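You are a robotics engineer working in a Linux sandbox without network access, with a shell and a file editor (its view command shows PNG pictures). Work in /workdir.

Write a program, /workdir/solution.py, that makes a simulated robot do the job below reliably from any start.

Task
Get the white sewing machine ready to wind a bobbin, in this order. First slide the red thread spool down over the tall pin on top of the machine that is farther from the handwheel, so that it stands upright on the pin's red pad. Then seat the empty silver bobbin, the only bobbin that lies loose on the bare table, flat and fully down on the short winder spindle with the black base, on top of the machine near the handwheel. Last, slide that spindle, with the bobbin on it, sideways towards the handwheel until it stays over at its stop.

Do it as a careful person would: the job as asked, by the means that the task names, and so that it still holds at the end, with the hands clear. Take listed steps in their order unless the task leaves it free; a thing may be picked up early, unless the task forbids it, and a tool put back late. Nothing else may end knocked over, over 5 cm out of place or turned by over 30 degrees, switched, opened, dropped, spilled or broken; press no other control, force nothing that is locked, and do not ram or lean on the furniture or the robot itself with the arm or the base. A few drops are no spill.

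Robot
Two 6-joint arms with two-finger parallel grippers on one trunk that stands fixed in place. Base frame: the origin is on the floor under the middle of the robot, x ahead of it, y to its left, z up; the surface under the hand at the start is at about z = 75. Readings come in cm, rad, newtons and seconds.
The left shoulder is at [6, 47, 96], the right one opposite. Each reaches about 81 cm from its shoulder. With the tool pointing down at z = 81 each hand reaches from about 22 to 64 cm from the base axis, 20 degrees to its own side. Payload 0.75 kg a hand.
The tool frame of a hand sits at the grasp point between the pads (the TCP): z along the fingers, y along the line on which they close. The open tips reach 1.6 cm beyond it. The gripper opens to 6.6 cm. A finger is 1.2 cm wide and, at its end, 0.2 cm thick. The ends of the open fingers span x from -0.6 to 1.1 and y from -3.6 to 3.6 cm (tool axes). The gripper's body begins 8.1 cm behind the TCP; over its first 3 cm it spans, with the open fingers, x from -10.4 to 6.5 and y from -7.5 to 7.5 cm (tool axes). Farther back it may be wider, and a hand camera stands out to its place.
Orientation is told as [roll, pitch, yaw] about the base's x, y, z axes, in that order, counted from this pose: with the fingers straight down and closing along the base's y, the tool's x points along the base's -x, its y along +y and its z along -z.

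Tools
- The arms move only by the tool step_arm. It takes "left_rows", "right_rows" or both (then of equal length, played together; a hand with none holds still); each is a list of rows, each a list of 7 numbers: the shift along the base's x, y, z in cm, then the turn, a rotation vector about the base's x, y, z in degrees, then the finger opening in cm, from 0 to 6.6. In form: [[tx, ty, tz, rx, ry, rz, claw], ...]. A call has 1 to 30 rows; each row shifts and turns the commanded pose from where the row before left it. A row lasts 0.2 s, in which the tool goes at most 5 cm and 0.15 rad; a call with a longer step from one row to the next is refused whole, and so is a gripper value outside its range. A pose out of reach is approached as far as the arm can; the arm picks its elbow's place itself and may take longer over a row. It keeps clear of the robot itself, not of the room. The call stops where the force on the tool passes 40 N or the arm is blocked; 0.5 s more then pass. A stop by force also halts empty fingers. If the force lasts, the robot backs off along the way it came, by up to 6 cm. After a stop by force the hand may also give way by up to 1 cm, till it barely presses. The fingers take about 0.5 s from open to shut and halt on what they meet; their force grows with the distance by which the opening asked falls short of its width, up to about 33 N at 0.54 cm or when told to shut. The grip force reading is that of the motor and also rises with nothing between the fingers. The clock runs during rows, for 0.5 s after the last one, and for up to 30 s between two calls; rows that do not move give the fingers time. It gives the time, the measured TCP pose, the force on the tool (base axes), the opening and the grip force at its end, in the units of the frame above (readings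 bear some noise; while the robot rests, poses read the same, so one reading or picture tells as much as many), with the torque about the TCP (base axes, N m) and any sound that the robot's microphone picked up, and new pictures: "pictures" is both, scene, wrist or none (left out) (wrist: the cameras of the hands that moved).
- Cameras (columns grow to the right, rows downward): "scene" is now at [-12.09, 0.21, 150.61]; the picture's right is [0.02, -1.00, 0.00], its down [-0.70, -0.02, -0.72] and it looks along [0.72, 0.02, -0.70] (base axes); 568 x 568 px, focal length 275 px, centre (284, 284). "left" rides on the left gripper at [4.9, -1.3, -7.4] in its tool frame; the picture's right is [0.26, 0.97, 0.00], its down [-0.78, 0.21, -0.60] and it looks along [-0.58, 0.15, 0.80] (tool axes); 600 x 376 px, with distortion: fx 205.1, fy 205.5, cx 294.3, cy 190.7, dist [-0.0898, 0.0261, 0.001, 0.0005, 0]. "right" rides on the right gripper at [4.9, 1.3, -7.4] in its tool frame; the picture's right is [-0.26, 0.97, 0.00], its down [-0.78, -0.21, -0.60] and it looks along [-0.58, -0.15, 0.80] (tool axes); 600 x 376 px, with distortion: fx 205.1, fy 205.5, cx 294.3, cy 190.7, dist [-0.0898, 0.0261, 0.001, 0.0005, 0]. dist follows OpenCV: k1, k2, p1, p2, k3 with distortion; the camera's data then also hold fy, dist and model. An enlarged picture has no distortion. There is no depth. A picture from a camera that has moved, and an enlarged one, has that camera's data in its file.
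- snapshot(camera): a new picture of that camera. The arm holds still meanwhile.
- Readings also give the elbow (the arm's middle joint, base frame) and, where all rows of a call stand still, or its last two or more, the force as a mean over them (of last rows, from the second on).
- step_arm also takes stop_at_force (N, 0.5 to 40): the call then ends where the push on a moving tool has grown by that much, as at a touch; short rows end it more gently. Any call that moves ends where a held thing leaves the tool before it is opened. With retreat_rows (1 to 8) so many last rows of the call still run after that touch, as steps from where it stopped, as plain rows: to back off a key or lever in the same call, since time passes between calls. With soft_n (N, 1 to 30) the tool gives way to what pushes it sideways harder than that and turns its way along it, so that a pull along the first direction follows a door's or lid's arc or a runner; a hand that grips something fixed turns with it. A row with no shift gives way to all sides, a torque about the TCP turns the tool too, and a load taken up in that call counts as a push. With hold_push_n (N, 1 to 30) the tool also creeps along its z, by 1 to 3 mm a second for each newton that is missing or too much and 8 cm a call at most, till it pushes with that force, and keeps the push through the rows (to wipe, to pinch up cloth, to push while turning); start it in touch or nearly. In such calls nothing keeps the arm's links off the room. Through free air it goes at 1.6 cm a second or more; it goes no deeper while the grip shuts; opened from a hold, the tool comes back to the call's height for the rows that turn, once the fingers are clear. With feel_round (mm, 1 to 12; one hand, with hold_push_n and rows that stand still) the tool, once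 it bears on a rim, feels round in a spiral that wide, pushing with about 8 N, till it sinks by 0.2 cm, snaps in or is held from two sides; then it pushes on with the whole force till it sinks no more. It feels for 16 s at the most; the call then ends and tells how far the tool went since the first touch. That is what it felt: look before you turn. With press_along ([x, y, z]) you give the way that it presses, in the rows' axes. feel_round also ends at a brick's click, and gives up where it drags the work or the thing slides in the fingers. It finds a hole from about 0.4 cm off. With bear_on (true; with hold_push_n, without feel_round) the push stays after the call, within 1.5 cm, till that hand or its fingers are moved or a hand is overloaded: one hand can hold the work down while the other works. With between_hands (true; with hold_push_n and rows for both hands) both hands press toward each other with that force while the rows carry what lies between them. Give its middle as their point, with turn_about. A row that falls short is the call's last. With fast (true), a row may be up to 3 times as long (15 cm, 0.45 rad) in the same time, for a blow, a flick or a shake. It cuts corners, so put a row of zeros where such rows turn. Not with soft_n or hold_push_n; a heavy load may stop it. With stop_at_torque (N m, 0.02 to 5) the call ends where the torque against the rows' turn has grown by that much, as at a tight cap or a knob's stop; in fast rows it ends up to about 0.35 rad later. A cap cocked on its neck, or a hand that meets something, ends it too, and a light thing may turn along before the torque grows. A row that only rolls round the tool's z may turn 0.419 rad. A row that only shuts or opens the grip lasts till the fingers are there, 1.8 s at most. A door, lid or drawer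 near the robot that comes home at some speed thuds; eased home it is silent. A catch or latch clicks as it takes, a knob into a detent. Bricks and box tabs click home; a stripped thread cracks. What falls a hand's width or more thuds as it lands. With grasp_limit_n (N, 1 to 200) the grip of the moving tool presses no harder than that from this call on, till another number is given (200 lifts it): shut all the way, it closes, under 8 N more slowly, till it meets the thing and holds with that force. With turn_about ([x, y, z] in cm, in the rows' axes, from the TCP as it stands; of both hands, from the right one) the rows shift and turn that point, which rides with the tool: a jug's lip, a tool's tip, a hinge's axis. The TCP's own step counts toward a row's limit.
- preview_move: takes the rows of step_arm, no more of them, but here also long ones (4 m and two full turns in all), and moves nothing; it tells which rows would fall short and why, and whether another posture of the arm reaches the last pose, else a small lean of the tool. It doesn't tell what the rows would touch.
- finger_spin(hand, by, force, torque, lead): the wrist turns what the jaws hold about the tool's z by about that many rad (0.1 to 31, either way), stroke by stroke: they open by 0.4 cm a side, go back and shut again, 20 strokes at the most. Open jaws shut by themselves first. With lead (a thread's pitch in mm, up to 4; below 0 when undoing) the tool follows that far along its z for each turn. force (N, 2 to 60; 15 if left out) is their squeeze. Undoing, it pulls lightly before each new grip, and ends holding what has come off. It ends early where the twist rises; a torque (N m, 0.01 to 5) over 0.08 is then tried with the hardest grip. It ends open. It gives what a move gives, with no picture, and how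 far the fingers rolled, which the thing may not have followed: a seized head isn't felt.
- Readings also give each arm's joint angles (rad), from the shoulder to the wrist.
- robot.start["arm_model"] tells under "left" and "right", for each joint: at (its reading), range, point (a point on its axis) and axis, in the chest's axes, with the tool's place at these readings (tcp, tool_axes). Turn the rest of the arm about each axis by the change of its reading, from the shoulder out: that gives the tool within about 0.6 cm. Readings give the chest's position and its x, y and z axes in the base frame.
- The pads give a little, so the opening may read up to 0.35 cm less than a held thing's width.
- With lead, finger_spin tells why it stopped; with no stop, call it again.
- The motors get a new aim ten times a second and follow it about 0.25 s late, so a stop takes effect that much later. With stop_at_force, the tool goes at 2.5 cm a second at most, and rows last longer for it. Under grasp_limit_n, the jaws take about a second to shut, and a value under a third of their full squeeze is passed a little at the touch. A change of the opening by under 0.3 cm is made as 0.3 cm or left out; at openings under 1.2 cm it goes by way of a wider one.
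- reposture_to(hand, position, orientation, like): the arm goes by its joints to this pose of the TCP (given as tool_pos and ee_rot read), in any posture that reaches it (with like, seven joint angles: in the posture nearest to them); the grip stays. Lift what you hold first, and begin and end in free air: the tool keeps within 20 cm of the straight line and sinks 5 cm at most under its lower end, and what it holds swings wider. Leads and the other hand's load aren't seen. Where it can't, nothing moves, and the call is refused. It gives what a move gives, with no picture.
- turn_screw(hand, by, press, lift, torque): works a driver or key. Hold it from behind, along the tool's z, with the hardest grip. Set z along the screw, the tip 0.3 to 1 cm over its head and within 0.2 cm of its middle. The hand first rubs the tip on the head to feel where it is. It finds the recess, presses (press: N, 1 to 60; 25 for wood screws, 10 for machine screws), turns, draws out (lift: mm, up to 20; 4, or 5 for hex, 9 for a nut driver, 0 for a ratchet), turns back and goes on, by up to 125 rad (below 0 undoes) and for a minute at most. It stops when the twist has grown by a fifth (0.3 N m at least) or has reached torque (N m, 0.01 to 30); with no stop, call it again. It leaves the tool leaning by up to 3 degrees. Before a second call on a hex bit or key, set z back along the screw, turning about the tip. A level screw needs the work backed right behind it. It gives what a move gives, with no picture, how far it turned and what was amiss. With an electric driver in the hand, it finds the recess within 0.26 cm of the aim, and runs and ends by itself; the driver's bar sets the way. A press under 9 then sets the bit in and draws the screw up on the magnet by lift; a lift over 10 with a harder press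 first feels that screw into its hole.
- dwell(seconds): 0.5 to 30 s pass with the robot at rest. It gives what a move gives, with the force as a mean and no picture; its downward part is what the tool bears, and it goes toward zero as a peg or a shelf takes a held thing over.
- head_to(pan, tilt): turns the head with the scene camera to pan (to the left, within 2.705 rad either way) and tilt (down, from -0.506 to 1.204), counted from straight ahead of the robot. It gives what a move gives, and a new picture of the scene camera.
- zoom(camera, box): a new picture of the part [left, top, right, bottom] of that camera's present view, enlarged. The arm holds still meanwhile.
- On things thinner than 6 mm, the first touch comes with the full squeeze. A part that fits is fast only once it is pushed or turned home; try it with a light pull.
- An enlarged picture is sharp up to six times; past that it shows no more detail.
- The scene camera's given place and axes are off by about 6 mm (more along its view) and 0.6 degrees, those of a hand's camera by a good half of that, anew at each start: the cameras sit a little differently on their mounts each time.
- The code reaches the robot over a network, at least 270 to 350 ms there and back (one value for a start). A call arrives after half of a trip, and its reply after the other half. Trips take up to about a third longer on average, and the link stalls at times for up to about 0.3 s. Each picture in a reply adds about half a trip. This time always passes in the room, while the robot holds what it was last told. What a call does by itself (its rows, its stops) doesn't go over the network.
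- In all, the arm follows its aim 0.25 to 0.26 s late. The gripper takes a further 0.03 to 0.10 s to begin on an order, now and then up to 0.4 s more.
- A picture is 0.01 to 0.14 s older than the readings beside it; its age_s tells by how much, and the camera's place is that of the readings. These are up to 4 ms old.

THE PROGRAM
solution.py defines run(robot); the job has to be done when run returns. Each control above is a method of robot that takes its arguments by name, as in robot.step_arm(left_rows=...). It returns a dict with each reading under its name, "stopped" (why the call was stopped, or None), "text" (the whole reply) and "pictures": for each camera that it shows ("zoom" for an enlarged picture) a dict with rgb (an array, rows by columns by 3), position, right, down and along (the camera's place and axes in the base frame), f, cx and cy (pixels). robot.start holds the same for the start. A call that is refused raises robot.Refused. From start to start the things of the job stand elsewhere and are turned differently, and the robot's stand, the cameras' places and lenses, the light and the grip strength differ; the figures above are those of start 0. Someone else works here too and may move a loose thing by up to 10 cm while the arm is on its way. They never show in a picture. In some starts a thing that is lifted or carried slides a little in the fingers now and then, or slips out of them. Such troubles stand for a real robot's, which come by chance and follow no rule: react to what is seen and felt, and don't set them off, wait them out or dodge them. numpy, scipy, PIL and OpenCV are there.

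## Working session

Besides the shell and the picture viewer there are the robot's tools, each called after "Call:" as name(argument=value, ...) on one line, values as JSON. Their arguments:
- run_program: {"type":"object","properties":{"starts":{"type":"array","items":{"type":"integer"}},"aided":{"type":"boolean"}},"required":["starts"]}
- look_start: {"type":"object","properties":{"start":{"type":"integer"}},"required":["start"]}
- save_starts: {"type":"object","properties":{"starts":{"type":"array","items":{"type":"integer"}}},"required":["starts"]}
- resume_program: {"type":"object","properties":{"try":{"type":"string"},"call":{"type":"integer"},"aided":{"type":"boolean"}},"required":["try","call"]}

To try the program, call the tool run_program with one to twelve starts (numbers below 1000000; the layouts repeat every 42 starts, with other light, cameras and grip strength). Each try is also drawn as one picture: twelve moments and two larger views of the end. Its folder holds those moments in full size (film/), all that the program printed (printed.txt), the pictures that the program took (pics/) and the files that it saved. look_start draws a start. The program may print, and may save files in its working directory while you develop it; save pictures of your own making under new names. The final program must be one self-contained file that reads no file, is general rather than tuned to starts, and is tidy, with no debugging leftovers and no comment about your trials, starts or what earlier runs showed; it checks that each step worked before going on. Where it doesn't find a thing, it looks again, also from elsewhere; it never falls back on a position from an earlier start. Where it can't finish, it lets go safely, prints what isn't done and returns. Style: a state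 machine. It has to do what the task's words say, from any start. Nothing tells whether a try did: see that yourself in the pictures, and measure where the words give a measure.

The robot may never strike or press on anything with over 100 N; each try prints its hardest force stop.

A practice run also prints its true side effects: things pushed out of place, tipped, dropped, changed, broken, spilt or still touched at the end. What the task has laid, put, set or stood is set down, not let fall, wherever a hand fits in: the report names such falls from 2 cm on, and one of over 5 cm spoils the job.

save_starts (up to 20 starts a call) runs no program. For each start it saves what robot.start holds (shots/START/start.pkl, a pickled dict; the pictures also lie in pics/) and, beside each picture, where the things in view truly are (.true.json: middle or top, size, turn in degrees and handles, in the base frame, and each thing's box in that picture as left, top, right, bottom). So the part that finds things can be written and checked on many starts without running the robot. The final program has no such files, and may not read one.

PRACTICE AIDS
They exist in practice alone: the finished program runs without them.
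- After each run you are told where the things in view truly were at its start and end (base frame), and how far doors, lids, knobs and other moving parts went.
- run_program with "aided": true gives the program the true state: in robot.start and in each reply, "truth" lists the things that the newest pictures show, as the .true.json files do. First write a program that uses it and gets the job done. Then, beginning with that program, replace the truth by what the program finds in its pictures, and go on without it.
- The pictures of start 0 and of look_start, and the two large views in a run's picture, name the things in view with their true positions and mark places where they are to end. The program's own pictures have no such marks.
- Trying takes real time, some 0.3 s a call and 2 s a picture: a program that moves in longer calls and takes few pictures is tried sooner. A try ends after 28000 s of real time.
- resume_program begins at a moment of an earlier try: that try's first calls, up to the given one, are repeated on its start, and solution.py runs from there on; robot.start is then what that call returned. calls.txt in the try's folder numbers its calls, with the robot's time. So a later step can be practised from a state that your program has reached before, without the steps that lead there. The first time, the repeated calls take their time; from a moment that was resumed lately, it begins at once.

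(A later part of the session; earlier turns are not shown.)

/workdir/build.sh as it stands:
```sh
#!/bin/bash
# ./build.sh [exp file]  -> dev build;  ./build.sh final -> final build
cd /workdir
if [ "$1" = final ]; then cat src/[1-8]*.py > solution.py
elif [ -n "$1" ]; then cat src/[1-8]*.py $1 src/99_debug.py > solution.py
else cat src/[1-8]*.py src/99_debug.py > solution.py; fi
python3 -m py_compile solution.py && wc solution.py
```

Call:
run_program(starts=[439], aided=true)

```text
start 439: the program ran to its end; ended at 273 s after 149 calls; force stops 0; side effects: none; picture: runs/038_start439/film.png
truly, at the start (base frame, cm): thread spool middle [36.6, 37.3, 77.4], turned 143.0 degrees; left spool pin top [50.1, 3.2, 104.6], turned -90.0 degrees; empty bobbin middle [33.4, -20.3, 75.6], turned -148.0 degrees; winder bobbin seat top [48.3, -5.4, 104.9], turned -90.0 degrees; tension dial middle [45.3, 21.4, 99.0], turned to 60.0 degrees (shut 0.0, open 160.0); thread spool middle [41.0, 41.0, 77.4], turned -90.0 degrees; tailors chalk middle [33.3, -50.0, 75.3], turned -90.0 degrees; handwheel middle [48.3, -12.1, 99.0], turned to -0.0 degrees (shut 0.0, open 360.0); stubby screwdriver middle [33.0, 65.0, 76.6], turned -90.0 degrees; carrying handle middle [44.6, 7.5, 105.0], turned to -0.0 degrees (shut 0.0, open 90.0); lint brush middle [25.0, 65.1, 75.3], turned -90.0 degrees
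truly, at the end (base frame, cm): thread spool middle [50.0, 3.2, 107.0], turned 52.0 degrees; left spool pin top [50.1, 3.2, 104.6], turned -90.0 degrees; empty bobbin middle [48.3, -6.2, 105.5], turned 145.0 degrees; winder bobbin seat top [48.3, -6.2, 104.9], turned -90.0 degrees; bobbin winder middle [48.3, -6.2, 104.6], slid to 0.8 (shut 0.0, open 0.8); tension dial middle [45.3, 21.4, 99.0], turned to 60.0 degrees (shut 0.0, open 160.0)
truly, parts that move: tension dial turns from 0 (shut) to 160 (open) degrees: 60 at the start, 60 to 60 on the way, 60 at the end; handwheel turns from 0 (shut) to 360 (open) degrees: -0 at the start, -0.6 to -0 on the way, -0.6 at the end; carrying handle turns from 0 (shut) to 90 (open) degrees: -0 at the start, -0 to -0 on the way, -0 at the end; bobbin winder slides from 0 (shut) to 8 (open) mm: 0 at the start, 0 to 8 on the way, 8 at the end; pattern dial turns from 0 (shut) to 280 (open) degrees: 0 at the start, 0 to 0 on the way, 0 at the end; reverse lever slides from 0 (shut) to 11 (open) mm: -0 at the start, -0 to -0 on the way, -0 at the end; length dial turns from 0 (shut) to 220 (open) degrees: 110 at the start, 110 to 110 on the way, 110 at the end; power switch turns from -12 (shut) to 12 (open) degrees: -12 at the start, -12 to -12 on the way, -12 at the end
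carry: the red spool has shifted in the hand
   ! 143 step_arm {'heard': 'click'}
The machine is ready to wind a bobbin.
surv0 insp5 find6 appr8 gras9 carr22 reco26 carr27 thre31 lowe50 rele59 insp63 find65 appr67 gras68 carr82 thre87 lowe112 rele117 insp121 appr123 gras124 slid140 rele143 insp147
```

```bash
cd /workdir && ./build.sh final && cp solution.py exp/final_c.py && diff exp/final_b.py solution.py; awk 'length>125' solution.py | wc -l; grep -nE "pickle|open\(|truth|traceback" solution.py; ls runs | sed 's/.*_start//' | sort -n | uniq | tail -22 | tr '\n' ' '
```

```text
 1540  9343 75282 solution.py
1007,1008c1007,1008
< def item_in(view, item, guess, doubt):
<     """The fit of an item in a hand's view, for a guess that is `doubt` cm off at the most."""
---
> def item_in(view, item, guess, doubt, share=1.0):
>     """The fit of an item in a hand's view, for a guess that is `doubt` cm off at the most, a share of that sideways."""
1012c1012,1025
<     return view.matches(item.shape, guesses, Slack(5 * DEG, 2.0), view.span(doubt, guess[:3, 3]), tries=8, pulls=(8, 20))[0]
---
>     reach = view.span(share * doubt, guess[:3, 3])
>     return view.matches(item.shape, guesses, Slack(5 * DEG, 2.0), reach, tries=8, pulls=(8, 20))[0]
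> 
> 
> def item_round(view, item, guess, doubt):
>     """Like item_in, but it homes in on what it finds, and while the fit is poor it tries beside the guess as well."""
>     right, down = 0.7 * doubt / np.linalg.norm(guess[:3, 3] - view.eye) * view.pose[:3, :2].T
>     best = Fit(guess, 0.0, {})
>     for a, b in ((0, 0), (1, 1), (1, -1), (-1, 1), (-1, -1)):
>         fit = item_in(view, item, turned(guess, a * right + b * down, view.eye), doubt, 0.7 if a else 1.0)
>         best = max(best, fit, item_in(view, item, fit.pose, 0.8), key=lambda fit: fit.quality)
>         if best.quality > GOOD + 0.1:
>             break
>     return best
1234,1235c1247
<         fit = item_in(view, item, pose, doubt)
<         fit = max(fit, item_in(view, item, fit.pose, 0.8), key=lambda fit: fit.quality)
---
>         fit = item_round(view, item, pose, doubt)
0
283 288 291 310 318 324 333 352 375 417 432 433 434 435 437 438 439 440 442 443 446 447 
```

Call:
run_program(starts=[486,487,488,489,490,491,492,493,494,495,496,497])

```text
start 486: the program ran to its end; ended at 305 s after 174 calls; force stops 0; side effects: none; picture: runs/039_start486/film.png
truly, at the start (base frame, cm): thread spool middle [42.8, 20.8, 77.4], turned -132.0 degrees; left spool pin top [60.1, 3.2, 104.6], turned -90.0 degrees; empty bobbin middle [40.5, -18.1, 75.6], turned -156.0 degrees; winder bobbin seat top [58.3, -5.4, 104.9], turned -90.0 degrees; tension dial middle [55.3, 21.4, 99.0], turned to 60.0 degrees (shut 0.0, open 160.0); tailors chalk middle [43.3, -50.0, 75.3], turned -90.0 degrees; thread spool middle [51.0, 41.0, 77.4], turned -90.0 degrees; lint brush middle [35.0, 65.1, 75.3], turned -90.0 degrees
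truly, at the end (base frame, cm): thread spool middle [60.1, 3.1, 107.0], turned 159.0 degrees; left spool pin top [60.1, 3.2, 104.6], turned -90.0 degrees; empty bobbin middle [58.3, -6.2, 105.5], turned 127.0 degrees; winder bobbin seat top [58.3, -6.2, 104.9], turned -90.0 degrees; bobbin winder middle [58.3, -6.2, 104.6], slid to 0.8 (shut 0.0, open 0.8)
truly, parts that move: tension dial turns from 0 (shut) to 160 (open) degrees: 60 at the start, 60 to 60 on the way, 60 at the end; bobbin winder slides from 0 (shut) to 8 (open) mm: 0 at the start, 0 to 8 on the way, 8 at the end; needle bar carrier slides from -3 (shut) to 3 (open) mm: 0 at the start, 0 to 0 on the way, 0 at the end; needle bar slides from -17 (shut) to 17 (open) mm: 6.3 at the start, 6.3 to 6.3 on the way, 6.3 at the end; needle threader lever slides from 0 (shut) to 22 (open) mm: -0 at the start, -0 to -0 on the way, -0 at the end; feed dogs slides from -4 (shut) to 4 (open) mm: -0 at the start, -0 to -0 on the way, -0 at the end; presser bar slides from -2 (shut) to 11 (open) mm: 6.4 at the start, 6.4 to 6.4 on the way, 6.4 at the end; reverse lever slides from 0 (shut) to 11 (open) mm: -0 at the start, -0 to -0 on the way, -0 at the end
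The machine is ready to wind a bobbin.

start 487: the program ran to its end; ended at 298 s after 163 calls; force stops 0; side effects: none; picture: runs/039_start487/film.png
truly, at the start (base frame, cm): thread spool middle [21.4, 15.1, 77.4], turned 93.0 degrees; left spool pin top [45.1, -6.8, 104.6], turned -90.0 degrees; empty bobbin middle [36.3, -30.2, 75.6], turned -24.0 degrees; winder bobbin seat top [43.3, -15.4, 104.9], turned -90.0 degrees; handwheel middle [43.3, -22.1, 99.0], turned to -0.0 degrees (shut 0.0, open 360.0); length dial middle [37.9, -14.3, 99.3], turned to 110.0 degrees (shut 0.0, open 220.0); stubby screwdriver middle [28.0, 55.0, 76.6], turned -90.0 degrees; tension dial middle [40.3, 11.4, 99.0], turned to 60.0 degrees (shut 0.0, open 160.0); thread spool middle [36.0, 31.0, 77.4], turned -90.0 degrees; pattern dial middle [36.7, -14.3, 90.0], turned to 0.0 degrees (shut 0.0, open 280.0); lint brush middle [20.0, 55.1, 75.3], turned -90.0 degrees; tailors chalk middle [28.3, -60.0, 75.3], turned -90.0 degrees; button middle [44.0, -50.5, 75.2], turned -30.0 degrees; button middle [46.5, -56.5, 75.2], turned -60.0 degrees
truly, at the end (base frame, cm): thread spool middle [45.0, -6.8, 107.0], turned -166.0 degrees; left spool pin top [45.1, -6.8, 104.6], turned -90.0 degrees; empty bobbin middle [43.3, -16.2, 105.5], turned -74.0 degrees; winder bobbin seat top [43.3, -16.2, 104.9], turned -90.0 degrees; bobbin winder middle [43.3, -16.2, 104.6], slid to 0.8 (shut 0.0, open 0.8); handwheel middle [43.3, -22.1, 99.0], turned to -0.7 degrees (shut 0.0, open 360.0); winder spindle middle [43.3, -16.2, 105.3], turned to -5.5 degrees (shut 0.0, open 360.0); length dial middle [37.9, -14.3, 99.3], turned to 110.0 degrees (shut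 0.0, open 220.0); stubby screwdriver middle [28.0, 55.0, 76.6], turned -90.0 degrees
truly, parts that move: handwheel turns from 0 (shut) to 360 (open) degrees: -0 at the start, -0.7 to -0 on the way, -0.7 at the end; length dial turns from 0 (shut) to 220 (open) degrees: 110 at the start, 110 to 110 on the way, 110 at the end; tension dial turns from 0 (shut) to 160 (open) degrees: 60 at the start, 60 to 60 on the way, 60 at the end; pattern dial turns from 0 (shut) to 280 (open) degrees: 0 at the start, 0 to 0 on the way, 0 at the end; bobbin winder slides from 0 (shut) to 8 (open) mm: 0 at the start, 0 to 8 on the way, 8 at the end; winder spindle turns from 0 (shut) to 360 (open) degrees: -0 at the start, -11.5 to 0.4 on the way, -5.5 at the end; needle bar slides from -17 (shut) to 17 (open) mm: 6.3 at the start, 6.1 to 6.3 on the way, 6.1 at the end; presser bar slides from -2 (shut) to 11 (open) mm: 6.4 at the start, 6.4 to 6.4 on the way, 6.4 at the end
The machine is ready to wind a bobbin.

start 488: the program ran to its end; ended at 282 s after 147 calls; force stops 0; side effects: none; picture: runs/039_start488/film.png
truly, at the start (base frame, cm): thread spool middle [26.9, 27.5, 77.4], turned 82.0 degrees; left spool pin top [50.1, -6.8, 104.6], turned -90.0 degrees; empty bobbin middle [40.0, -31.1, 75.6], turned 5.0 degrees; winder bobbin seat top [48.3, -15.4, 104.9], turned -90.0 degrees; handwheel middle [48.3, -22.1, 99.0], turned to -0.0 degrees (shut 0.0, open 360.0); length dial middle [42.9, -14.3, 99.3], turned to 110.0 degrees (shut 0.0, open 220.0); stubby screwdriver middle [33.0, 55.0, 76.6], turned -90.0 degrees; lint brush middle [25.0, 55.1, 75.3], turned -90.0 degrees; tension dial middle [45.3, 11.4, 99.0], turned to 60.0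 degrees (shut 0.0, open 160.0); tailors chalk middle [33.3, -60.0, 75.3], turned -90.0 degrees; thread spool middle [41.0, 31.0, 77.4], turned -90.0 degrees; pattern dial middle [41.7, -14.3, 90.0], turned to 0.0 degrees (shut 0.0, open 280.0); take-up lever middle [44.6, 8.9, 98.6], slid to -0.0 (shut -5.0, open 3.0); button middle [49.0, -50.5, 75.2], turned -30.0 degrees
truly, at the end (base frame, cm): thread spool middle [50.0, -6.7, 107.0], turned 175.0 degrees; left spool pin top [50.1, -6.8, 104.6], turned -90.0 degrees; empty bobbin middle [48.3, -16.2, 105.5], turned -59.0 degrees; winder bobbin seat top [48.3, -16.2, 104.9], turned -90.0 degrees; bobbin winder middle [48.3, -16.2, 104.6], slid to 0.8 (shut 0.0, open 0.8); handwheel middle [48.3, -22.1, 99.0], turned to -0.5 degrees (shut 0.0, open 360.0); winder spindle middle [48.3, -16.2, 105.3], turned to 6.5 degrees (shut 0.0, open 360.0); stubby screwdriver middle [33.0, 55.0, 76.6], turned -90.0 degrees; lint brush middle [25.0, 55.1, 75.3], turned -90.0 degrees
truly, parts that move: handwheel turns from 0 (shut) to 360 (open) degrees: -0 at the start, -0.5 to -0 on the way, -0.5 at the end; length dial turns from 0 (shut) to 220 (open) degrees: 110 at the start, 110 to 110 on the way, 110 at the end; tension dial turns from 0 (shut) to 160 (open) degrees: 60 at the start, 60 to 60 on the way, 60 at the end; pattern dial turns from 0 (shut) to 280 (open) degrees: 0 at the start, 0 to 0 on the way, 0 at the end; take-up lever slides from -50 (shut) to 30 (open) mm: -0 at the start, -0.1 to -0 on the way, -0.1 at the end; bobbin winder slides from 0 (shut) to 8 (open) mm: 0 at the start, 0 to 8 on the way, 8 at the end; winder spindle turns from 0 (shut) to 360 (open) degrees: -0 at the start, -0 to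 9.5 on the way, 6.5 at the end; presser bar slides from -2 (shut) to 11 (open) mm: 6.4 at the start, 6.4 to 6.4 on the way, 6.4 at the end
The machine is ready to wind a bobbin.

start 489: the program ran to its end; ended at 342 s after 174 calls; force stops 0; side effects: none; picture: runs/039_start489/film.png
truly, at the start (base frame, cm): thread spool middle [36.5, 21.1, 77.4], turned 92.0 degrees; left spool pin top [50.1, -6.8, 104.6], turned -90.0 degrees; empty bobbin middle [32.9, -25.5, 75.6], turned 168.0 degrees; winder bobbin seat top [48.3, -15.4, 104.9], turned -90.0 degrees; handwheel middle [48.3, -22.1, 99.0], turned to -0.0 degrees (shut 0.0, open 360.0); length dial middle [42.9, -14.3, 99.3], turned to 110.0 degrees (shut 0.0, open 220.0); stubby screwdriver middle [33.0, 55.0, 76.6], turned -90.0 degrees; lint brush middle [25.0, 55.1, 75.3], turned -90.0 degrees; tension dial middle [45.3, 11.4, 99.0], turned to 60.0 degrees (shut 0.0, open 160.0); tailors chalk middle [33.3, -60.0, 75.3], turned -90.0 degrees; thread spool middle [41.0, 31.0, 77.4], turned -90.0 degrees; pattern dial middle [41.7, -14.3, 90.0], turned to 0.0 degrees (shut 0.0, open 280.0); button middle [49.0, -50.5, 75.2], turned -30.0 degrees
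truly, at the end (base frame, cm): thread spool middle [50.1, -6.7, 107.0], turned 47.0 degrees; left spool pin top [50.1, -6.8, 104.6], turned -90.0 degrees; empty bobbin middle [48.3, -16.2, 105.5], turned 127.0 degrees; winder bobbin seat top [48.3, -16.2, 104.9], turned -90.0 degrees; bobbin winder middle [48.3, -16.2, 104.6], slid to 0.8 (shut 0.0, open 0.8); handwheel middle [48.3, -22.1, 99.0], turned to -0.7 degrees (shut 0.0, open 360.0); winder spindle middle [48.3, -16.2, 105.3], turned to 4.7 degrees (shut 0.0, open 360.0); stubby screwdriver middle [33.0, 55.0, 76.6], turned -90.0 degrees; lint brush middle [25.0, 55.1, 75.3], turned -90.0 degrees; length dial middle [42.9, -14.3, 99.3], turned to 110.0 degrees (shut 0.0, open 220.0)
truly, parts that move: handwheel turns from 0 (shut) to 360 (open) degrees: -0 at the start, -0.7 to -0 on the way, -0.7 at the end; length dial turns from 0 (shut) to 220 (open) degrees: 110 at the start, 110 to 110 on the way, 110 at the end; tension dial turns from 0 (shut) to 160 (open) degrees: 60 at the start, 60 to 60 on the way, 60 at the end; pattern dial turns from 0 (shut) to 280 (open) degrees: 0 at the start, 0 to 0 on the way, 0 at the end; bobbin winder slides from 0 (shut) to 8 (open) mm: 0 at the start, 0 to 8 on the way, 8 at the end; winder spindle turns from 0 (shut) to 360 (open) degrees: -0 at the start, -0.4 to 6.5 on the way, 4.7 at the end; carrying handle turns from 0 (shut) to 90 (open) degrees: -0 at the start, -0 to -0 on the way, -0 at the end; needle bar slides from -17 (shut) to 17 (open) mm: 6.3 at the start, 6.3 to 6.3 on the way, 6.3 at the end
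grasp: the right arm was held up: right hand out of reach, approached as far as the arm can
The machine is ready to wind a bobbin.

start 490: the program ran to its end; ended at 287 s after 155 calls; force stops 0; side effects: none; picture: runs/039_start490/film.png
truly, at the start (base frame, cm): thread spool middle [57.3, -13.2, 77.4], turned -176.0 degrees; left spool pin top [51.8, -40.2, 104.6], turned -135.0 degrees; empty bobbin middle [26.9, -40.7, 75.6], turned -96.0 degrees; winder bobbin seat top [44.5, -45.0, 104.9], turned -135.0 degrees; bobbin winder middle [44.5, -45.0, 104.6], slid to 0.0 (shut 0.0, open 0.8); winder spindle middle [44.5, -45.0, 105.3], turned to -0.0 degrees (shut 0.0, open 360.0); length dial middle [41.4, -40.4, 99.3], turned to 110.0 degrees (shut 0.0, open 220.0); carrying handle middle [50.9, -33.3, 105.0], turned to -0.0 degrees (shut 0.0, open 90.0); handwheel middle [39.8, -49.7, 99.0], turned to -0.0 degrees (shut 0.0, open 360.0); pattern dial middle [40.6, -39.6, 90.0], turned to 0.0 degrees (shut 0.0, open 280.0); reverse lever middle [40.7, -39.7, 85.3], slid to -0.0 (shut 0.0, open 1.1); sewing machine middle [53.0, -34.7, 92.4], turned -135.0 degrees; tension dial middle [61.3, -24.0, 99.0], turned to 60.0 degrees (shut 0.0, open 160.0)
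truly, at the end (base frame, cm): thread spool middle [51.8, -40.2, 107.0], turned 133.0 degrees; left spool pin top [51.8, -40.2, 104.6], turned -135.0 degrees; empty bobbin middle [43.9, -45.6, 105.5], turned 36.0 degrees; winder bobbin seat top [43.9, -45.6, 104.9], turned -135.0 degrees; bobbin winder middle [43.9, -45.6, 104.6], slid to 0.8 (shut 0.0, open 0.8); winder spindle middle [43.9, -45.6, 105.3], turned to 2.5 degrees (shut 0.0, open 360.0); handwheel middle [39.8, -49.7, 99.0], turned to -0.7 degrees (shut 0.0, open 360.0); length dial middle [41.4, -40.4, 99.3], turned to 110.0 degrees (shut 0.0, open 220.0); carrying handle middle [50.9, -33.3, 105.0], turned to -0.0 degrees (shut 0.0, open 90.0); pattern dial middle [40.6, -39.6, 90.0], turned to 0.0 degrees (shut 0.0, open 280.0); reverse lever middle [40.7, -39.7, 85.2], slid to -0.0 (shut 0.0, open 1.1); sewing machine middle [53.0, -34.6, 92.4], turned -135.0 degrees; power switch middle [38.3, -47.3, 79.7], turned to -12.0 degrees (shut -12.0, open 12.0); sewing machine cord middle [45.3, -60.8, 80.3]
truly, parts that move: bobbin winder slides from 0 (shut) to 8 (open) mm: 0 at the start, 0 to 8 on the way, 8 at the end; winder spindle turns from 0 (shut) to 360 (open) degrees: -0 at the start, -0 to 6.5 on the way, 2.5 at the end; length dial turns from 0 (shut) to 220 (open) degrees: 110 at the start, 110 to 110 on the way, 110 at the end; carrying handle turns from 0 (shut) to 90 (open) degrees: -0 at the start, -0 to -0 on the way, -0 at the end; handwheel turns from 0 (shut) to 360 (open) degrees: -0 at the start, -0.7 to -0 on the way, -0.7 at the end; pattern dial turns from 0 (shut) to 280 (open) degrees: 0 at the start, 0 to 0 on the way, 0 at the end; reverse lever slides from 0 (shut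) to 11 (open) mm: -0 at the start, -0 to -0 on the way, -0 at the end; tension dial turns from 0 (shut) to 160 (open) degrees: 60 at the start, 60 to 60 on the way, 60 at the end
The machine is ready to wind a bobbin.

start 491: the program ran to its end; ended at 262 s after 142 calls; force stops 0; side effects: none; picture: runs/039_start491/film.png
truly, at the start (base frame, cm): thread spool middle [52.9, 41.9, 77.4], turned 123.0 degrees; left spool pin top [55.1, 8.2, 104.6], turned -90.0 degrees; empty bobbin middle [46.5, -11.1, 75.6], turned 71.0 degrees; winder bobbin seat top [53.3, -0.4, 104.9], turned -90.0 degrees; tension dial middle [50.3, 26.4, 99.0], turned to 60.0 degrees (shut 0.0, open 160.0); carrying handle middle [49.6, 12.5, 105.0], turned to -0.0 degrees (shut 0.0, open 90.0); tailors chalk middle [38.3, -45.0, 75.3], turned -90.0 degrees; thread spool middle [46.0, 46.0, 77.4], turned -90.0 degrees
truly, at the end (base frame, cm): thread spool middle [55.2, 8.2, 107.0], turned -155.0 degrees; left spool pin top [55.1, 8.2, 104.6], turned -90.0 degrees; empty bobbin middle [53.3, -1.2, 105.5], turned 24.0 degrees; winder bobbin seat top [53.3, -1.2, 104.9], turned -90.0 degrees; bobbin winder middle [53.3, -1.2, 104.6], slid to 0.8 (shut 0.0, open 0.8); tension dial middle [50.3, 26.4, 99.0], turned to 60.0 degrees (shut 0.0, open 160.0)
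truly, parts that move: tension dial turns from 0 (shut) to 160 (open) degrees: 60 at the start, 60 to 60 on the way, 60 at the end; carrying handle turns from 0 (shut) to 90 (open) degrees: -0 at the start, -0 to -0 on the way, -0 at the end; bobbin winder slides from 0 (shut) to 8 (open) mm: 0 at the start, 0 to 8 on the way, 8 at the end; take-up lever slides from -50 (shut) to 30 (open) mm: -0 at the start, -0.1 to -0 on the way, -0.1 at the end; needle threader lever slides from 0 (shut) to 22 (open) mm: -0 at the start, -0 to -0 on the way, -0 at the end; needle bar carrier slides from -3 (shut) to 3 (open) mm: 0 at the start, 0 to 0 on the way, 0 at the end; presser bar slides from -2 (shut) to 11 (open) mm: 6.4 at the start, 6.4 to 6.4 on the way, 6.4 at the end; needle bar slides from -17 (shut) to 17 (open) mm: 6.3 at the start, 6.3 to 6.3 on the way, 6.3 at the end
The machine is ready to wind a bobbin.

start 492: the program ran to its end; ended at 303 s after 162 calls; force stops 0; side effects: none; picture: runs/039_start492/film.png
truly, at the start (base frame, cm): thread spool middle [46.1, 34.6, 77.4], turned 98.0 degrees; left spool pin top [60.1, 3.2, 104.6], turned -90.0 degrees; empty bobbin middle [42.8, -22.6, 75.6], turned -160.0 degrees; winder bobbin seat top [58.3, -5.4, 104.9], turned -90.0 degrees; tension dial middle [55.3, 21.4, 99.0], turned to 60.0 degrees (shut 0.0, open 160.0); tailors chalk middle [43.3, -50.0, 75.3], turned -90.0 degrees; thread spool middle [51.0, 41.0, 77.4], turned -90.0 degrees; lint brush middle [35.0, 65.1, 75.3], turned -90.0 degrees
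truly, at the end (base frame, cm): thread spool middle [60.1, 3.3, 107.0], turned 26.0 degrees; left spool pin top [60.1, 3.2, 104.6], turned -90.0 degrees; empty bobbin middle [58.3, -6.2, 105.5], turned 141.0 degrees; winder bobbin seat top [58.3, -6.2, 104.9], turned -90.0 degrees; bobbin winder middle [58.3, -6.2, 104.6], slid to 0.8 (shut 0.0, open 0.8)
truly, parts that move: tension dial turns from 0 (shut) to 160 (open) degrees: 60 at the start, 60 to 60 on the way, 60 at the end; bobbin winder slides from 0 (shut) to 8 (open) mm: 0 at the start, 0 to 8 on the way, 8 at the end; needle threader lever slides from 0 (shut) to 22 (open) mm: -0 at the start, -0 to -0 on the way, -0 at the end; needle bar carrier slides from -3 (shut) to 3 (open) mm: 0 at the start, 0 to 0 on the way, 0 at the end; needle bar slides from -17 (shut) to 17 (open) mm: 6.3 at the start, 6.3 to 6.3 on the way, 6.3 at the end; feed dogs slides from -4 (shut) to 4 (open) mm: -0 at the start, -0 to -0 on the way, -0 at the end; presser bar slides from -2 (shut) to 11 (open) mm: 6.4 at the start, 6.4 to 6.4 on the way, 6.4 at the end; carrying handle turns from 0 (shut) to 90 (open) degrees: -0 at the start, -0 to -0 on the way, -0 at the end
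The machine is ready to wind a bobbin.

start 493: the program ran to its end; ended at 347 s after 185 calls; force stops 0; side effects: none; picture: runs/039_start493/film.png
truly, at the start (base frame, cm): thread spool middle [31.3, 46.1, 77.4], turned -171.0 degrees; left spool pin top [50.1, 13.2, 104.6], turned -90.0 degrees; empty bobbin middle [30.6, -7.3, 75.6], turned -2.0 degrees; winder bobbin seat top [48.3, 4.6, 104.9], turned -90.0 degrees; tension dial middle [45.3, 31.4, 99.0], turned to 60.0 degrees (shut 0.0, open 160.0); carrying handle middle [44.6, 17.5, 105.0], turned to -0.0 degrees (shut 0.0, open 90.0); thread spool middle [41.0, 51.0, 77.4], turned -90.0 degrees; tailors chalk middle [33.3, -40.0, 75.3], turned -90.0 degrees; extension table middle [47.0, 29.5, 79.9], turned -90.0 degrees
truly, at the end (base frame, cm): thread spool middle [50.1, 13.2, 107.0], turned -152.0 degrees; left spool pin top [50.1, 13.2, 104.6], turned -90.0 degrees; empty bobbin middle [48.3, 3.8, 105.5], turned 35.0 degrees; winder bobbin seat top [48.3, 3.8, 104.9], turned -90.0 degrees; bobbin winder middle [48.3, 3.8, 104.6], slid to 0.8 (shut 0.0, open 0.8); tension dial middle [45.3, 31.4, 99.0], turned to 60.0 degrees (shut 0.0, open 160.0); carrying handle middle [44.6, 17.5, 105.0], turned to -0.0 degrees (shut 0.0, open 90.0); thread spool middle [41.0, 51.0, 77.4], turned -90.0 degrees
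truly, parts that move: tension dial turns from 0 (shut) to 160 (open) degrees: 60 at the start, 60 to 60 on the way, 60 at the end; carrying handle turns from 0 (shut) to 90 (open) degrees: -0 at the start, -0 to -0 on the way, -0 at the end; bobbin winder slides from 0 (shut) to 8 (open) mm: 0 at the start, 0 to 8 on the way, 8 at the end; needle bar slides from -17 (shut) to 17 (open) mm: 6.3 at the start, 6.3 to 6.3 on the way, 6.3 at the end; presser bar slides from -2 (shut) to 11 (open) mm: 6.4 at the start, 6.4 to 6.4 on the way, 6.4 at the end; reverse lever slides from 0 (shut) to 11 (open) mm: -0 at the start, -0 to -0 on the way, -0 at the end; length dial turns from 0 (shut) to 220 (open) degrees: 110 at the start, 110 to 110 on the way, 110 at the end; handwheel turns from 0 (shut) to 360 (open) degrees: -0 at the start, -0.8 to -0 on the way, -0.8 at the end
carry: the red spool has shifted in the hand
grasp: the bobbin isn't where it was
The machine is ready to wind a bobbin.

start 494: the program ran to its end; ended at 307 s after 167 calls; force stops 0; side effects: none; picture: runs/039_start494/film.png
truly, at the start (base frame, cm): thread spool middle [34.3, 43.5, 77.4], turned 42.0 degrees; left spool pin top [50.1, 13.2, 104.6], turned -90.0 degrees; empty bobbin middle [38.5, -4.9, 75.6], turned 80.0 degrees; winder bobbin seat top [48.3, 4.6, 104.9], turned -90.0 degrees; tension dial middle [45.3, 31.4, 99.0], turned to 60.0 degrees (shut 0.0, open 160.0); carrying handle middle [44.6, 17.5, 105.0], turned to -0.0 degrees (shut 0.0, open 90.0); thread spool middle [41.0, 51.0, 77.4], turned -90.0 degrees; hemmer foot middle [46.5, 28.9, 83.3], turned -98.0 degrees; tailors chalk middle [33.3, -40.0, 75.3], turned -90.0 degrees;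 extension table middle [47.0, 29.5, 79.9], turned -90.0 degrees
truly, at the end (base frame, cm): thread spool middle [50.2, 13.2, 107.0], turned 113.0 degrees; left spool pin top [50.1, 13.2, 104.6], turned -90.0 degrees; empty bobbin middle [48.3, 3.8, 105.5], turned 48.0 degrees; winder bobbin seat top [48.3, 3.8, 104.9], turned -90.0 degrees; bobbin winder middle [48.3, 3.8, 104.6], slid to 0.8 (shut 0.0, open 0.8); tension dial middle [45.3, 31.4, 99.0], turned to 60.0 degrees (shut 0.0, open 160.0); carrying handle middle [44.6, 17.5, 105.0], turned to -0.0 degrees (shut 0.0, open 90.0); thread spool middle [41.0, 51.0, 77.4], turned -90.0 degrees
truly, parts that move: tension dial turns from 0 (shut) to 160 (open) degrees: 60 at the start, 60 to 60 on the way, 60 at the end; carrying handle turns from 0 (shut) to 90 (open) degrees: -0 at the start, -0 to -0 on the way, -0 at the end; bobbin winder slides from 0 (shut) to 8 (open) mm: 0 at the start, 0 to 8 on the way, 8 at the end; needle bar slides from -17 (shut) to 17 (open) mm: 6.3 at the start, 6.3 to 6.3 on the way, 6.3 at the end; presser bar slides from -2 (shut) to 11 (open) mm: 6.4 at the start, 6.4 to 6.4 on the way, 6.4 at the end; feed dogs slides from -4 (shut) to 4 (open) mm: -0 at the start, -0 to -0 on the way, -0 at the end; foot release button slides from 0 (shut) to 2 (open) mm: -0 at the start, -0 to -0 on the way, -0 at the end; length dial turns from 0 (shut) to 220 (open) degrees: 110 at the start, 110 to 110 on the way, 110 at the end
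The machine is ready to wind a bobbin.

start 495: the program ran to its end; ended at 303 s after 158 calls; force stops 0; side effects: none; picture: runs/039_start495/film.png
truly, at the start (base frame, cm): thread spool middle [29.0, 19.1, 77.4], turned 90.0 degrees; left spool pin top [45.1, -1.8, 104.6], turned -90.0 degrees; empty bobbin middle [36.1, -25.5, 75.6], turned -137.0 degrees; winder bobbin seat top [43.3, -10.4, 104.9], turned -90.0 degrees; handwheel middle [43.3, -17.1, 99.0], turned to -0.0 degrees (shut 0.0, open 360.0); tension dial middle [40.3, 16.4, 99.0], turned to 60.0 degrees (shut 0.0, open 160.0); thread spool middle [36.0, 36.0, 77.4], turned -90.0 degrees; tailors chalk middle [28.3, -55.0, 75.3], turned -90.0 degrees; length dial middle [37.9, -9.3, 99.3], turned to 110.0 degrees (shut 0.0, open 220.0); stubby screwdriver middle [28.0, 60.0, 76.6], turned -90.0 degrees; button middle [44.0, -45.5, 75.2], turned -30.0 degrees; lint brush middle [20.0, 60.1, 75.3], turned -90.0 degrees; button middle [46.5, -51.5, 75.2], turned -60.0 degrees
truly, at the end (base frame, cm): thread spool middle [45.0, -1.9, 107.0], turned 134.0 degrees; left spool pin top [45.1, -1.8, 104.6], turned -90.0 degrees; empty bobbin middle [43.3, -11.2, 105.5], turned 152.0 degrees; winder bobbin seat top [43.3, -11.2, 104.9], turned -90.0 degrees; bobbin winder middle [43.3, -11.2, 104.6], slid to 0.8 (shut 0.0, open 0.8); tension dial middle [40.3, 16.4, 99.0], turned to 60.0 degrees (shut 0.0, open 160.0); handwheel middle [43.3, -17.1, 99.0], turned to -0.6 degrees (shut 0.0, open 360.0); stubby screwdriver middle [28.0, 60.0, 76.6], turned -90.0 degrees
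truly, parts that move: handwheel turns from 0 (shut) to 360 (open) degrees: -0 at the start, -0.6 to -0 on the way, -0.6 at the end; tension dial turns from 0 (shut) to 160 (open) degrees: 60 at the start, 60 to 60 on the way, 60 at the end; length dial turns from 0 (shut) to 220 (open) degrees: 110 at the start, 110 to 110 on the way, 110 at the end; bobbin winder slides from 0 (shut) to 8 (open) mm: 0 at the start, 0 to 8 on the way, 8 at the end; needle bar slides from -17 (shut) to 17 (open) mm: 6.3 at the start, 6.3 to 6.3 on the way, 6.3 at the end; presser bar slides from -2 (shut) to 11 (open) mm: 6.4 at the start, 6.4 to 6.4 on the way, 6.4 at the end; feed dogs slides from -4 (shut) to 4 (open) mm: -0 at the start, -0 to -0 on the way, -0 at the end; carrying handle turns from 0 (shut) to 90 (open) degrees: -0 at the start, -0 to -0 on the way, -0 at the end
The machine is ready to wind a bobbin.

start 496: the program ran to its end; ended at 285 s after 153 calls; force stops 0; side effects: none; picture: runs/039_start496/film.png
truly, at the start (base frame, cm): thread spool middle [29.6, 17.9, 77.4], turned -166.0 degrees; left spool pin top [45.1, -1.8, 104.6], turned -90.0 degrees; empty bobbin middle [29.7, -29.3, 75.6], turned -12.0 degrees; winder bobbin seat top [43.3, -10.4, 104.9], turned -90.0 degrees; tension dial middle [40.3, 16.4, 99.0], turned to 60.0 degrees (shut 0.0, open 160.0); handwheel middle [43.3, -17.1, 99.0], turned to -0.0 degrees (shut 0.0, open 360.0); take-up lever middle [39.6, 13.9, 98.6], slid to -0.0 (shut -5.0, open 3.0); thread spool middle [36.0, 36.0, 77.4], turned -90.0 degrees; tailors chalk middle [28.3, -55.0, 75.3], turned -90.0 degrees; length dial middle [37.9, -9.3, 99.3], turned to 110.0 degrees (shut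 0.0, open 220.0); stubby screwdriver middle [28.0, 60.0, 76.6], turned -90.0 degrees; button middle [44.0, -45.5, 75.2], turned -30.0 degrees; lint brush middle [20.0, 60.1, 75.3], turned -90.0 degrees; button middle [46.5, -51.5, 75.2], turned -60.0 degrees
truly, at the end (base frame, cm): thread spool middle [45.2, -1.7, 107.0], turned -127.0 degrees; left spool pin top [45.1, -1.8, 104.6], turned -90.0 degrees; empty bobbin middle [43.3, -11.2, 105.5], turned -75.0 degrees; winder bobbin seat top [43.3, -11.2, 104.9], turned -90.0 degrees; bobbin winder middle [43.3, -11.2, 104.6], slid to 0.8 (shut 0.0, open 0.8); tension dial middle [40.3, 16.4, 99.0], turned to 60.0 degrees (shut 0.0, open 160.0); handwheel middle [43.3, -17.1, 99.0], turned to -0.7 degrees (shut 0.0, open 360.0); take-up lever middle [39.6, 13.9, 98.6], slid to -0.02 (shut -5.0, open 3.0); tailors chalk middle [28.3, -55.0, 75.3], turned -90.0 degrees; winder spindle middle [43.3, -11.2, 105.3], turned to -13.7 degrees (shut 0.0, open 360.0)
truly, parts that move: tension dial turns from 0 (shut) to 160 (open) degrees: 60 at the start, 60 to 60 on the way, 60 at the end; handwheel turns from 0 (shut) to 360 (open) degrees: -0 at the start, -0.7 to -0 on the way, -0.7 at the end; take-up lever slides from -50 (shut) to 30 (open) mm: -0 at the start, -0.2 to -0 on the way, -0.2 at the end; length dial turns from 0 (shut) to 220 (open) degrees: 110 at the start, 110 to 110 on the way, 110 at the end; bobbin winder slides from 0 (shut) to 8 (open) mm: 0 at the start, 0 to 8 on the way, 8 at the end; needle bar slides from -17 (shut) to 17 (open) mm: 6.3 at the start, 6.3 to 6.3 on the way, 6.3 at the end; presser bar slides from -2 (shut) to 11 (open) mm: 6.4 at the start, 6.4 to 6.4 on the way,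 6.4 at the end; feed dogs slides from -4 (shut) to 4 (open) mm: -0 at the start, -0 to -0 on the way, -0 at the end
The machine is ready to wind a bobbin.

start 497: the program ran to its end; ended at 306 s after 160 calls; force stops 0; side effects: none; picture: runs/039_start497/film.png
truly, at the start (base frame, cm): thread spool middle [33.1, 26.3, 77.4], turned 58.0 degrees; left spool pin top [50.1, -6.8, 104.6], turned -90.0 degrees; empty bobbin middle [37.4, -30.0, 75.6], turned -10.0 degrees; winder bobbin seat top [48.3, -15.4, 104.9], turned -90.0 degrees; handwheel middle [48.3, -22.1, 99.0], turned to -0.0 degrees (shut 0.0, open 360.0); length dial middle [42.9, -14.3, 99.3], turned to 110.0 degrees (shut 0.0, open 220.0); stubby screwdriver middle [33.0, 55.0, 76.6], turned -90.0 degrees; lint brush middle [25.0, 55.1, 75.3], turned -90.0 degrees; tension dial middle [45.3, 11.4, 99.0], turned to 60.0 degrees (shut 0.0, open 160.0); tailors chalk middle [33.3, -60.0, 75.3], turned -90.0 degrees; pattern dial middle [41.7, -14.3, 90.0], turned to 0.0 degrees (shut 0.0, open 280.0); thread spool middle [41.0, 31.0, 77.4], turned -90.0 degrees
truly, at the end (base frame, cm): thread spool middle [50.0, -6.9, 107.0], turned -51.0 degrees; left spool pin top [50.1, -6.8, 104.6], turned -90.0 degrees; empty bobbin middle [48.3, -16.2, 105.5], turned -74.0 degrees; winder bobbin seat top [48.3, -16.2, 104.9], turned -90.0 degrees; bobbin winder middle [48.3, -16.2, 104.6], slid to 0.8 (shut 0.0, open 0.8); handwheel middle [48.3, -22.1, 99.0], turned to -0.7 degrees (shut 0.0, open 360.0); winder spindle middle [48.3, -16.2, 105.3], turned to 26.4 degrees (shut 0.0, open 360.0); length dial middle [42.9, -14.3, 99.3], turned to 110.0 degrees (shut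 0.0, open 220.0); stubby screwdriver middle [33.0, 55.0, 76.6], turned -90.0 degrees
truly, parts that move: handwheel turns from 0 (shut) to 360 (open) degrees: -0 at the start, -0.7 to -0 on the way, -0.7 at the end; length dial turns from 0 (shut) to 220 (open) degrees: 110 at the start, 110 to 110 on the way, 110 at the end; tension dial turns from 0 (shut) to 160 (open) degrees: 60 at the start, 60 to 60 on the way, 60 at the end; pattern dial turns from 0 (shut) to 280 (open) degrees: 0 at the start, 0 to 0 on the way, 0 at the end; bobbin winder slides from 0 (shut) to 8 (open) mm: 0 at the start, 0 to 8 on the way, 8 at the end; winder spindle turns from 0 (shut) to 360 (open) degrees: -0 at the start, -0 to 26.9 on the way, 26.4 at the end; needle bar slides from -17 (shut) to 17 (open) mm: 6.3 at the start, 6.1 to 6.3 on the way, 6.1 at the end; feed dogs slides from -4 (shut) to 4 (open) mm: -0 at the start, -0 to -0 on the way, -0 at the end
The machine is ready to wind a bobbin.
```

```bash
cd /workdir; awk '{printf "%s:%s:%s ", $1,$2,substr($4,1,4)}' runs/039_start489/calls.txt | fold -w 200; ls runs/039_start489/pics | grep png | tr '\n' ' '
```

```text
1:2.9:step 2:3.2:zoom 3:6.4:step 4:6.7:zoom 5:7.3:zoom 6:9.7:zoom 7:11.2:zoom 8:11.8:zoom 9:20.7:step 10:25.0:step 11:25.3:zoom 12:27.1:zoom 13:31.4:step 14:31.6:zoom 15:35.7:step 16:37.5:step 17:39.5
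:step 18:41.3:step 19:43.2:step 20:45.0:step 21:45.3:zoom 22:48.9:step 23:50.7:step 24:51.7:step 25:54.3:step 26:57.1:step 27:64.2:step 28:68.5:step 29:68.9:zoom 30:70.3:zoom 31:71.0:zoom 32:80.0:step
 33:84.0:step 34:84.3:zoom 35:86.0:zoom 36:89.9:step 37:90.3:zoom 38:94.0:step 39:95.8:step 40:97.7:step 41:98.0:zoom 42:101.2:step 43:103.5:step 44:105.3:step 45:107.1:step 46:108.9:step 47:109.2:zoo
m 48:112.0:step 49:112.3:zoom 50:115.8:step 51:116.2:zoom 52:123.2:step 53:123.6:zoom 54:124.4:zoom 55:128.4:step 56:128.7:zoom 57:132.1:step 58:134.1:step 59:134.4:zoom 60:136.4:step 61:136.7:zoom 62
:138.6:step 63:138.9:zoom 64:140.8:step 65:141.1:zoom 66:143.0:step 67:143.3:zoom 68:145.2:step 69:145.6:zoom 70:147.5:step 71:147.8:zoom 72:151.9:step 73:152.2:zoom 74:154.9:step 75:157.3:step 76:159
.8:step 77:161.8:step 78:163.8:step 79:165.8:step 80:167.9:step 81:169.5:step 82:171.8:step 83:174.3:step 84:177.1:step 85:184.0:step 86:184.3:zoom 87:185.9:zoom 88:186.5:zoom 89:193.7:step 90:194.1:z
oom 91:195.5:zoom 92:199.4:step 93:201.3:step 94:201.6:zoom 95:205.2:step 96:207.0:step 97:208.8:step 98:209.2:zoom 99:212.1:step 100:212.4:zoom 101:215.1:step 102:215.4:zoom 103:218.9:step 104:219.2:
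zoom 105:226.7:step 106:227.0:zoom 107:227.8:zoom 108:230.7:step 109:231.1:zoom 110:234.2:step 111:234.5:zoom 112:236.4:step 113:236.7:zoom 114:238.7:step 115:239.0:zoom 116:240.9:step 117:241.2:zoom 
118:243.2:step 119:243.5:zoom 120:245.4:step 121:245.8:zoom 122:247.7:step 123:248.0:zoom 124:250.0:step 125:250.3:zoom 126:252.2:step 127:252.6:zoom 128:254.5:step 129:254.8:zoom 130:256.7:step 131:2
57.1:zoom 132:259.0:step 133:259.3:zoom 134:261.3:step 135:261.6:zoom 136:263.5:step 137:263.8:zoom 138:268.1:step 139:268.5:zoom 140:270.8:step 141:272.9:step 142:274.9:step 143:276.6:step 144:279.0:
step 145:281.5:step 146:284.3:step 147:289.2:step 148:289.5:zoom 149:295.8:step 150:296.1:zoom 151:297.4:zoom 152:301.3:step 153:301.6:zoom 154:305.3:step 155:307.1:step 156:309.0:step 157:310.9:step 
158:311.2:zoom 159:314.2:step 160:314.6:zoom 161:317.2:step 162:317.6:zoom 163:319.7:step 164:321.3:step 165:323.0:step 166:324.6:step 167:326.1:step 168:327.8:step 169:329.5:step 170:331.0:step 171:3
33.4:step 172:336.3:step 173:341.0:step 174:341.3:zoom 000_left.png 000_right.png 000_scene.png 002_zoom.png 005_zoom.png 006_zoom.png 007_zoom.png 008_zoom.png 009_zoom.png 014_zoom.png 015_zoom.png 018_zoom.png 027_zoom.png 038_zoom.png 039_zoom.png 041_zoom.png 045_zoom.png 046_zoom.png 049_zoom.png 054_zoom.png 062_zoom.png 064_zoom.png 067_zoom.png 070_zoom.png 071_zoom.png 073_zoom.png 077_zoom.png 079_zoom.png 081_zoom.png 084_zoom.png 086_zoom.png 088_zoom.png 090_zoom.png 093_zoom.png 109_zoom.png 110_zoom.png 111_zoom.png 114_zoom.png 115_zoom.png 118_zoom.png 123_zoom.png 125_zoom.png 127_zoom.png 130_zoom.png 132_zoom.png 133_zoom.png 136_zoom.png 138_zoom.png 140_zoom.png 142_zoom.png 144_zoom.png 147_zoom.png 149_zoom.png 151_zoom.png 153_zoom.png 155_zoom.png 157_zoom.png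 160_zoom.png 162_zoom.png 164_zoom.png 166_zoom.png 168_zoom.png 179_zoom.png 181_zoom.png 182_zoom.png 184_zoom.png 190_zoom.png 192_zoom.png 194_zoom.png 208_zoom.png 
```

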